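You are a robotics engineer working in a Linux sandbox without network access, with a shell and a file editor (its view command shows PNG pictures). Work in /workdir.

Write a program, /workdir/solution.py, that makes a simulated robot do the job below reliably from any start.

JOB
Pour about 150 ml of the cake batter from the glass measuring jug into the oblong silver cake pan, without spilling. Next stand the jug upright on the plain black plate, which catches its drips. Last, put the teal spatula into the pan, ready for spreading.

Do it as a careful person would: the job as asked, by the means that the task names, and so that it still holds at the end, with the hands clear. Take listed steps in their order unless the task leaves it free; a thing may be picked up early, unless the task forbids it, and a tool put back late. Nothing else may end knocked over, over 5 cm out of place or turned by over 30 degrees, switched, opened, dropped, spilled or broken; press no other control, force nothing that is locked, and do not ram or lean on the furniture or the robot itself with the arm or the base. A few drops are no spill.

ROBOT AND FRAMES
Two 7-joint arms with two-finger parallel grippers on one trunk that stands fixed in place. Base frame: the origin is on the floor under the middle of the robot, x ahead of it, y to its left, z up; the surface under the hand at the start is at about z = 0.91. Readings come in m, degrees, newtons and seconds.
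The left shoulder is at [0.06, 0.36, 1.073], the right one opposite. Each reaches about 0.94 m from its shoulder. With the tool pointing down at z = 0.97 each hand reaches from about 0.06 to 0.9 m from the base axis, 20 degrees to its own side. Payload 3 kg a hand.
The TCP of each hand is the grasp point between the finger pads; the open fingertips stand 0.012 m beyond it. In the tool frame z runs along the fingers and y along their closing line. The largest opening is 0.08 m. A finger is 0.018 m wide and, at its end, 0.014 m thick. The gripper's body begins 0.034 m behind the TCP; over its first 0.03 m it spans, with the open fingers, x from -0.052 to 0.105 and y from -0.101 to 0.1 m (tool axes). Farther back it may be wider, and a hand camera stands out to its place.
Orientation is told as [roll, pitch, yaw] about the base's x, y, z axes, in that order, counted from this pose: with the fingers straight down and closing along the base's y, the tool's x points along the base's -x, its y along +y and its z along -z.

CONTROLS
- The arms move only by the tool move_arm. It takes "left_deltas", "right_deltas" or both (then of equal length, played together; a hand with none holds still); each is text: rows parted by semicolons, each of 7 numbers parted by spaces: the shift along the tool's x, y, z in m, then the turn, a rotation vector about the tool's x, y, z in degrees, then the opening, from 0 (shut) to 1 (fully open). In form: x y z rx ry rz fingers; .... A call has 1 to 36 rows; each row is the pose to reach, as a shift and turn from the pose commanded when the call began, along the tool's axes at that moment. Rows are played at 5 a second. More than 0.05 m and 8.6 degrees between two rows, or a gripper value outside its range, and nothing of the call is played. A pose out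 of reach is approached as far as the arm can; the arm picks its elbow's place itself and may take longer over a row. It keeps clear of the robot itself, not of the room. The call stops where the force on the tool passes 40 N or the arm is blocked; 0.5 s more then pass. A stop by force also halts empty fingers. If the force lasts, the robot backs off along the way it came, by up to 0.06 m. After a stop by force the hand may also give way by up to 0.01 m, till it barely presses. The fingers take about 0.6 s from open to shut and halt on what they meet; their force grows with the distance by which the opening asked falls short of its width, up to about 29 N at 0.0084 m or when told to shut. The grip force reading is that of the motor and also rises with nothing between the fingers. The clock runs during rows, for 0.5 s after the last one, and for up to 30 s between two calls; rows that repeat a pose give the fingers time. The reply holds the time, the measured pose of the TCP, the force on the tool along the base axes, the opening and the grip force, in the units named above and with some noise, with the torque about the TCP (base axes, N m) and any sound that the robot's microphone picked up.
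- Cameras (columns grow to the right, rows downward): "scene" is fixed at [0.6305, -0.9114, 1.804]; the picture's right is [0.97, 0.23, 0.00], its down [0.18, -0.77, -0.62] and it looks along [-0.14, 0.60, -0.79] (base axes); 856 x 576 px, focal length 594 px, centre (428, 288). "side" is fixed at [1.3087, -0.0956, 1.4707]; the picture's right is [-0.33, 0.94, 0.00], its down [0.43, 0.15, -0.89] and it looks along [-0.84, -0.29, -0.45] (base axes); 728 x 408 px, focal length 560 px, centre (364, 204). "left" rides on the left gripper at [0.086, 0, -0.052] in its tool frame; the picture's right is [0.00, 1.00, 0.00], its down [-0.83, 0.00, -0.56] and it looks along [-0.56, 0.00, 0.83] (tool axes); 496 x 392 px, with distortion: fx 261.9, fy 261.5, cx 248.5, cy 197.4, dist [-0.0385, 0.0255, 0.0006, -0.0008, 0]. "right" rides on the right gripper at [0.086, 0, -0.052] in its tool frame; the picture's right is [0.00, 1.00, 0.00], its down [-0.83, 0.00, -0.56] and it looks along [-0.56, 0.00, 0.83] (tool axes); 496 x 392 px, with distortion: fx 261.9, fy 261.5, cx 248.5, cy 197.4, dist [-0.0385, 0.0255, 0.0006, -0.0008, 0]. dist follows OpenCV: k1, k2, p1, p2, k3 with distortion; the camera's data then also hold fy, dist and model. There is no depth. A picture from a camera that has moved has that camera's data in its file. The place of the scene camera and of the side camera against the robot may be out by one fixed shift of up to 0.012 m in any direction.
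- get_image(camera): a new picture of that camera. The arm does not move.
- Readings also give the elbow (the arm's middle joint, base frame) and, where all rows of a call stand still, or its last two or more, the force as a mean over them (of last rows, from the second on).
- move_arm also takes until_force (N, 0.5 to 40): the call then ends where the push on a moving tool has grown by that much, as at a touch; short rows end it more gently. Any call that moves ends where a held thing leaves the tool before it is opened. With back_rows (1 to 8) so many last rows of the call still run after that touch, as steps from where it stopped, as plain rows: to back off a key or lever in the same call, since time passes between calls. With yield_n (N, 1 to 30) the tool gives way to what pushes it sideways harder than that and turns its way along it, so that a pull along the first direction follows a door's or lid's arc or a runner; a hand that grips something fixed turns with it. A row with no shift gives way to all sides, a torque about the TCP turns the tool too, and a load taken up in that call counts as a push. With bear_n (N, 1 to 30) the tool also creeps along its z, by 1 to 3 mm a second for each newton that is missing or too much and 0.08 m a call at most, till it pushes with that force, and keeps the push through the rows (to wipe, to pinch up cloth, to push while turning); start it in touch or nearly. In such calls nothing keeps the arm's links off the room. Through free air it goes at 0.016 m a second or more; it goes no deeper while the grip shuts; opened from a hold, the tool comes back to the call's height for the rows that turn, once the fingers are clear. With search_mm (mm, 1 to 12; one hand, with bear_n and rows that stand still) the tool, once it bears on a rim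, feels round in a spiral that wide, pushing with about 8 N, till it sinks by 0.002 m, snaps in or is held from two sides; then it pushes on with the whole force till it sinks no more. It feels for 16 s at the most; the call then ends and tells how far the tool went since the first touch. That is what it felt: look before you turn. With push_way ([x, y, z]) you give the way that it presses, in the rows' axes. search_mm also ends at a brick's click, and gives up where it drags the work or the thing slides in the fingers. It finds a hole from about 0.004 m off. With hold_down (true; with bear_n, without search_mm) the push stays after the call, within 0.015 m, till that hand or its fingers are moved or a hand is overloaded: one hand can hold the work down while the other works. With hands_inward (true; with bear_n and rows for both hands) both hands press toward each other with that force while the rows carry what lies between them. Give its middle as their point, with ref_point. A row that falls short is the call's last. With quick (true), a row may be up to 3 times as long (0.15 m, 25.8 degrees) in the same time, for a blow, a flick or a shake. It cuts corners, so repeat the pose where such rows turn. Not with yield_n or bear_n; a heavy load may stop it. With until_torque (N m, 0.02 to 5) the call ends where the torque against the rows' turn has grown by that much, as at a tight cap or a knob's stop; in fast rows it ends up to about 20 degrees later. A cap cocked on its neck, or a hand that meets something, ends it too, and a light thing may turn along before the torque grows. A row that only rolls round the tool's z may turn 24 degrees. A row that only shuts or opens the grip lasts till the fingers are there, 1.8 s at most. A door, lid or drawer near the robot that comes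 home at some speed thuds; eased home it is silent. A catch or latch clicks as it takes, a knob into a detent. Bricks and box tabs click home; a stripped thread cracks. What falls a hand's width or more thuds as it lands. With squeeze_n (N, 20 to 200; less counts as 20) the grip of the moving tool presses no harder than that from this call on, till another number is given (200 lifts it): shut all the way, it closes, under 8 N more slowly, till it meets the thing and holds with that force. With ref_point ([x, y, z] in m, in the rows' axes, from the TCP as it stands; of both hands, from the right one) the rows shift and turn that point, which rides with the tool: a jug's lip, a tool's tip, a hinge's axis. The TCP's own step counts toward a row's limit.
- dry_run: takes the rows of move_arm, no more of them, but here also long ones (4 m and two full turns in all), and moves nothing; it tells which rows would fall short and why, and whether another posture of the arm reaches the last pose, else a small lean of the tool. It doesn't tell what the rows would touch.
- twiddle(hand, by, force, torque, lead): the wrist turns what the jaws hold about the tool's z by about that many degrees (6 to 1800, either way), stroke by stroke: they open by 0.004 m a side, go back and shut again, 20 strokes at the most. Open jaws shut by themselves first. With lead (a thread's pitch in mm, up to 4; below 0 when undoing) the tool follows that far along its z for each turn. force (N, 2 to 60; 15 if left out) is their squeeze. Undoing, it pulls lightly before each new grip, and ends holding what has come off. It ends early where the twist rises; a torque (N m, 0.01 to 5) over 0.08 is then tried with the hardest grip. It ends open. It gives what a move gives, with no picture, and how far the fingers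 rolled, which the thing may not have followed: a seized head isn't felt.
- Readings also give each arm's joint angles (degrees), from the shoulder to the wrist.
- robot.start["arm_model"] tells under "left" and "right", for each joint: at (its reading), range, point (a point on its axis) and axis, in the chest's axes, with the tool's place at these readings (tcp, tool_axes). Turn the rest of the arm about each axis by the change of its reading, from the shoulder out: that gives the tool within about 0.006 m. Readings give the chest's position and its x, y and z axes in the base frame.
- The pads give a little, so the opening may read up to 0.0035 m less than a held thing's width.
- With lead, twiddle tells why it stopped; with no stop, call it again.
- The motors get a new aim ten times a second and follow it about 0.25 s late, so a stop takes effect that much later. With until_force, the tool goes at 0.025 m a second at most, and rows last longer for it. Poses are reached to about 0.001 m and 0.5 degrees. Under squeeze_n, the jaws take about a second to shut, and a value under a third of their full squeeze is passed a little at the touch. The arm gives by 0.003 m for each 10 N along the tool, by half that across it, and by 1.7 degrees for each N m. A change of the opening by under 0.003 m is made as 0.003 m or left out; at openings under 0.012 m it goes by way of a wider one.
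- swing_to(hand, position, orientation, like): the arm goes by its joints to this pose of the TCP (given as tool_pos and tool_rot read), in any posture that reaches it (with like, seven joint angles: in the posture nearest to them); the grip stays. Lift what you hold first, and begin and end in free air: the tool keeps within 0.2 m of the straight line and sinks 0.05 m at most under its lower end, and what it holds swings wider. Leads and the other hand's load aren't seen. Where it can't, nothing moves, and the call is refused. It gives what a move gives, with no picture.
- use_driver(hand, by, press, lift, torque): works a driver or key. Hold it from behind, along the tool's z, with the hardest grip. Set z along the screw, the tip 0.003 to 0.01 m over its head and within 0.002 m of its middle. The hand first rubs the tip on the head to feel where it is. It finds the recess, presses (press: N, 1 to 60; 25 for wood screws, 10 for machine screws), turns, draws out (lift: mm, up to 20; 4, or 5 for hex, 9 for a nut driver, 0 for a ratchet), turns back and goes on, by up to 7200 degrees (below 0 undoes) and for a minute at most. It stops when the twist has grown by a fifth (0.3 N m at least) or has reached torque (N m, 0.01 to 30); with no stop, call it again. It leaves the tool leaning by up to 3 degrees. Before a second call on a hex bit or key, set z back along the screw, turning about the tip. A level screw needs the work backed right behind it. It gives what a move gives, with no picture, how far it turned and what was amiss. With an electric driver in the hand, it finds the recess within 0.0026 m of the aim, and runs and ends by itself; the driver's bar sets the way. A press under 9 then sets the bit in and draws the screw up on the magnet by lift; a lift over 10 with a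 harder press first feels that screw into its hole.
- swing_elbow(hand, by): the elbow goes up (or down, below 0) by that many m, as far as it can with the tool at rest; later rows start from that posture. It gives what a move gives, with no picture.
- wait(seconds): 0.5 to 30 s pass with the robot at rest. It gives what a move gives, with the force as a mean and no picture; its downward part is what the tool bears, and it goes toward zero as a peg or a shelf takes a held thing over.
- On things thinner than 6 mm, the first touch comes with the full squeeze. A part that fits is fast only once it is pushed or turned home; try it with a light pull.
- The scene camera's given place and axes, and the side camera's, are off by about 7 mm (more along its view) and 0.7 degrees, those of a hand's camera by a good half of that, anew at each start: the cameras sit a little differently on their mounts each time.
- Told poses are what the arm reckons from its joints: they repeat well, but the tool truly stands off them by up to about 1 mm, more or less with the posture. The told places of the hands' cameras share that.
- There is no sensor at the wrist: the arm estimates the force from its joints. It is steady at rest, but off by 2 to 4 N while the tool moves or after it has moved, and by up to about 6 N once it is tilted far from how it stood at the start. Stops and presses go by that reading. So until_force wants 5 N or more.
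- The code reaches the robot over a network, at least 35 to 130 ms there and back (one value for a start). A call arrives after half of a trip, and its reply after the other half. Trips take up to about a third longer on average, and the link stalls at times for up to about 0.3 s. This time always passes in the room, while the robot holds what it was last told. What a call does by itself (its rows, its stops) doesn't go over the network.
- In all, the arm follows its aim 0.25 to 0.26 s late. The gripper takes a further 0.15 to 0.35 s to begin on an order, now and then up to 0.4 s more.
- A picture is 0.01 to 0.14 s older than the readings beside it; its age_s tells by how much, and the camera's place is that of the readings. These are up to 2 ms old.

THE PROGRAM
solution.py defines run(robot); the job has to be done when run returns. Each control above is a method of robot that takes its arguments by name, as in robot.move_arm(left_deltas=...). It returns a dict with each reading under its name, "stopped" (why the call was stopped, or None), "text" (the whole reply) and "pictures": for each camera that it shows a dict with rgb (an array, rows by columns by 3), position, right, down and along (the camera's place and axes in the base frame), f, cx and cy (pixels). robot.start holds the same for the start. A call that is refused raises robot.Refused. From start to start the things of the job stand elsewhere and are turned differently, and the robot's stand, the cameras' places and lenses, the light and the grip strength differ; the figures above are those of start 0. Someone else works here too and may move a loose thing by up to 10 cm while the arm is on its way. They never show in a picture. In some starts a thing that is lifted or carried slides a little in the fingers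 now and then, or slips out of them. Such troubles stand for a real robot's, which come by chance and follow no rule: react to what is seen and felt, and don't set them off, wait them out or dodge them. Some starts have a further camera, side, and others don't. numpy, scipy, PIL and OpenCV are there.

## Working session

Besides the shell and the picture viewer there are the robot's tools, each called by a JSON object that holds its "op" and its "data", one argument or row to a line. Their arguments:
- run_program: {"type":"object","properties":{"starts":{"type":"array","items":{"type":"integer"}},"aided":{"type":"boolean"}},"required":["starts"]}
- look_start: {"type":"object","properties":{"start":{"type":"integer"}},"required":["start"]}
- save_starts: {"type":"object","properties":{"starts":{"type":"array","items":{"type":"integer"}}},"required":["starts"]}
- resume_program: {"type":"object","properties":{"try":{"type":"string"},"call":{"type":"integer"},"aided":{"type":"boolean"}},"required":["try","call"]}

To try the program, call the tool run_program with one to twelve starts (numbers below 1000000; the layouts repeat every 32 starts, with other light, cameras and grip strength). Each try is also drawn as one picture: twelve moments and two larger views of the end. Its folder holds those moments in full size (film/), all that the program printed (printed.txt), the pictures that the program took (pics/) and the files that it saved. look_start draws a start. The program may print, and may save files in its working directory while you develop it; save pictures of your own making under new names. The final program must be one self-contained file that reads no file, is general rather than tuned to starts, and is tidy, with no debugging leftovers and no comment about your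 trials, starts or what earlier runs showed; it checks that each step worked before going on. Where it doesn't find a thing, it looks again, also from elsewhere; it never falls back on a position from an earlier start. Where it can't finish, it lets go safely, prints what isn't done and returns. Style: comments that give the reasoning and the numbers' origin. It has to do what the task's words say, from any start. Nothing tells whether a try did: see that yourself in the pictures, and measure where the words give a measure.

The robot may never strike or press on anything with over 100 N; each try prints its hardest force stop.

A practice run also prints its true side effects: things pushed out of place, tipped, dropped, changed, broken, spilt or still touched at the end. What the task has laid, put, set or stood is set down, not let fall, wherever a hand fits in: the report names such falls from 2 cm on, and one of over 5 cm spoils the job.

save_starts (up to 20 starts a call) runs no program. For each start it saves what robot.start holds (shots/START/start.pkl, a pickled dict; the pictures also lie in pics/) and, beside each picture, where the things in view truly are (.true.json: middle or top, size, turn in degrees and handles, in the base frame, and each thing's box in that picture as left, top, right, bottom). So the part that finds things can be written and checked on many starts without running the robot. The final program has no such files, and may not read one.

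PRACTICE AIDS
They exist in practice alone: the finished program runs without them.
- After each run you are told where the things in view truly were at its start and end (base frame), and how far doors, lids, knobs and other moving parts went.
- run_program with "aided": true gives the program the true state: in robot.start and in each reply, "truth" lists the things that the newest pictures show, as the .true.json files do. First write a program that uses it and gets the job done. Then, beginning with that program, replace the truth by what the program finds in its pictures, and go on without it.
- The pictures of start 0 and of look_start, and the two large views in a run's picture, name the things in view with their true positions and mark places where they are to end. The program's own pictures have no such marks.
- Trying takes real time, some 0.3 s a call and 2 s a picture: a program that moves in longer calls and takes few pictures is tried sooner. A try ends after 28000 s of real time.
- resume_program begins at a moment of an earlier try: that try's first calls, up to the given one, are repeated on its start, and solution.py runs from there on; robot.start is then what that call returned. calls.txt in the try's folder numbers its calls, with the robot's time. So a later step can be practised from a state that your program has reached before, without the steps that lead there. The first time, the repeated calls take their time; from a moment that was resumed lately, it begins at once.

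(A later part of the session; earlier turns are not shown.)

View /workdir/v_end48.png

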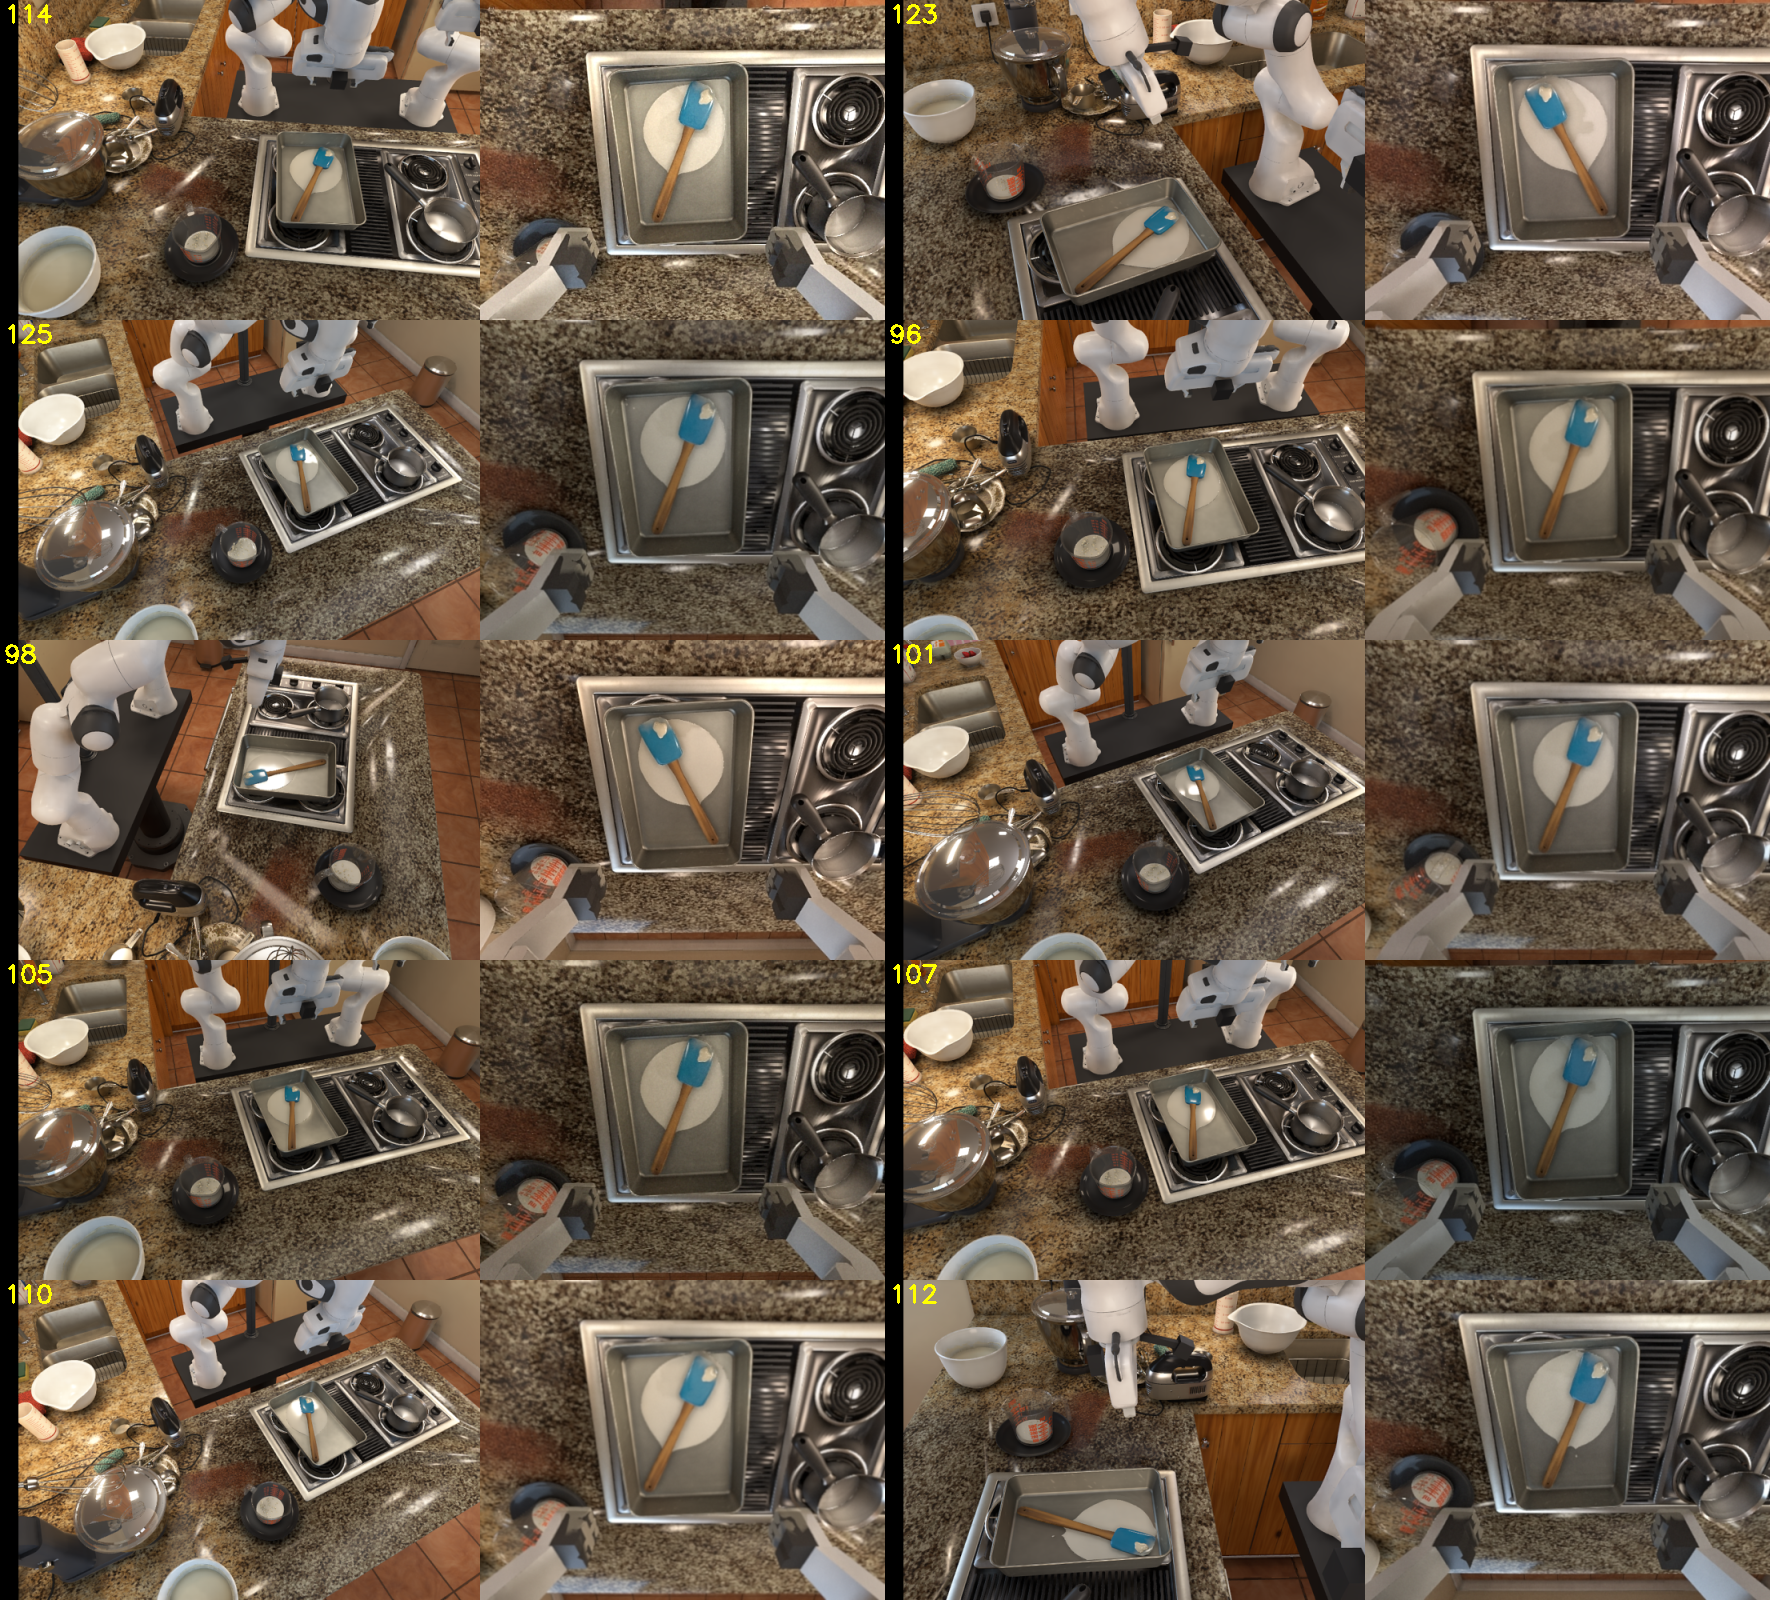

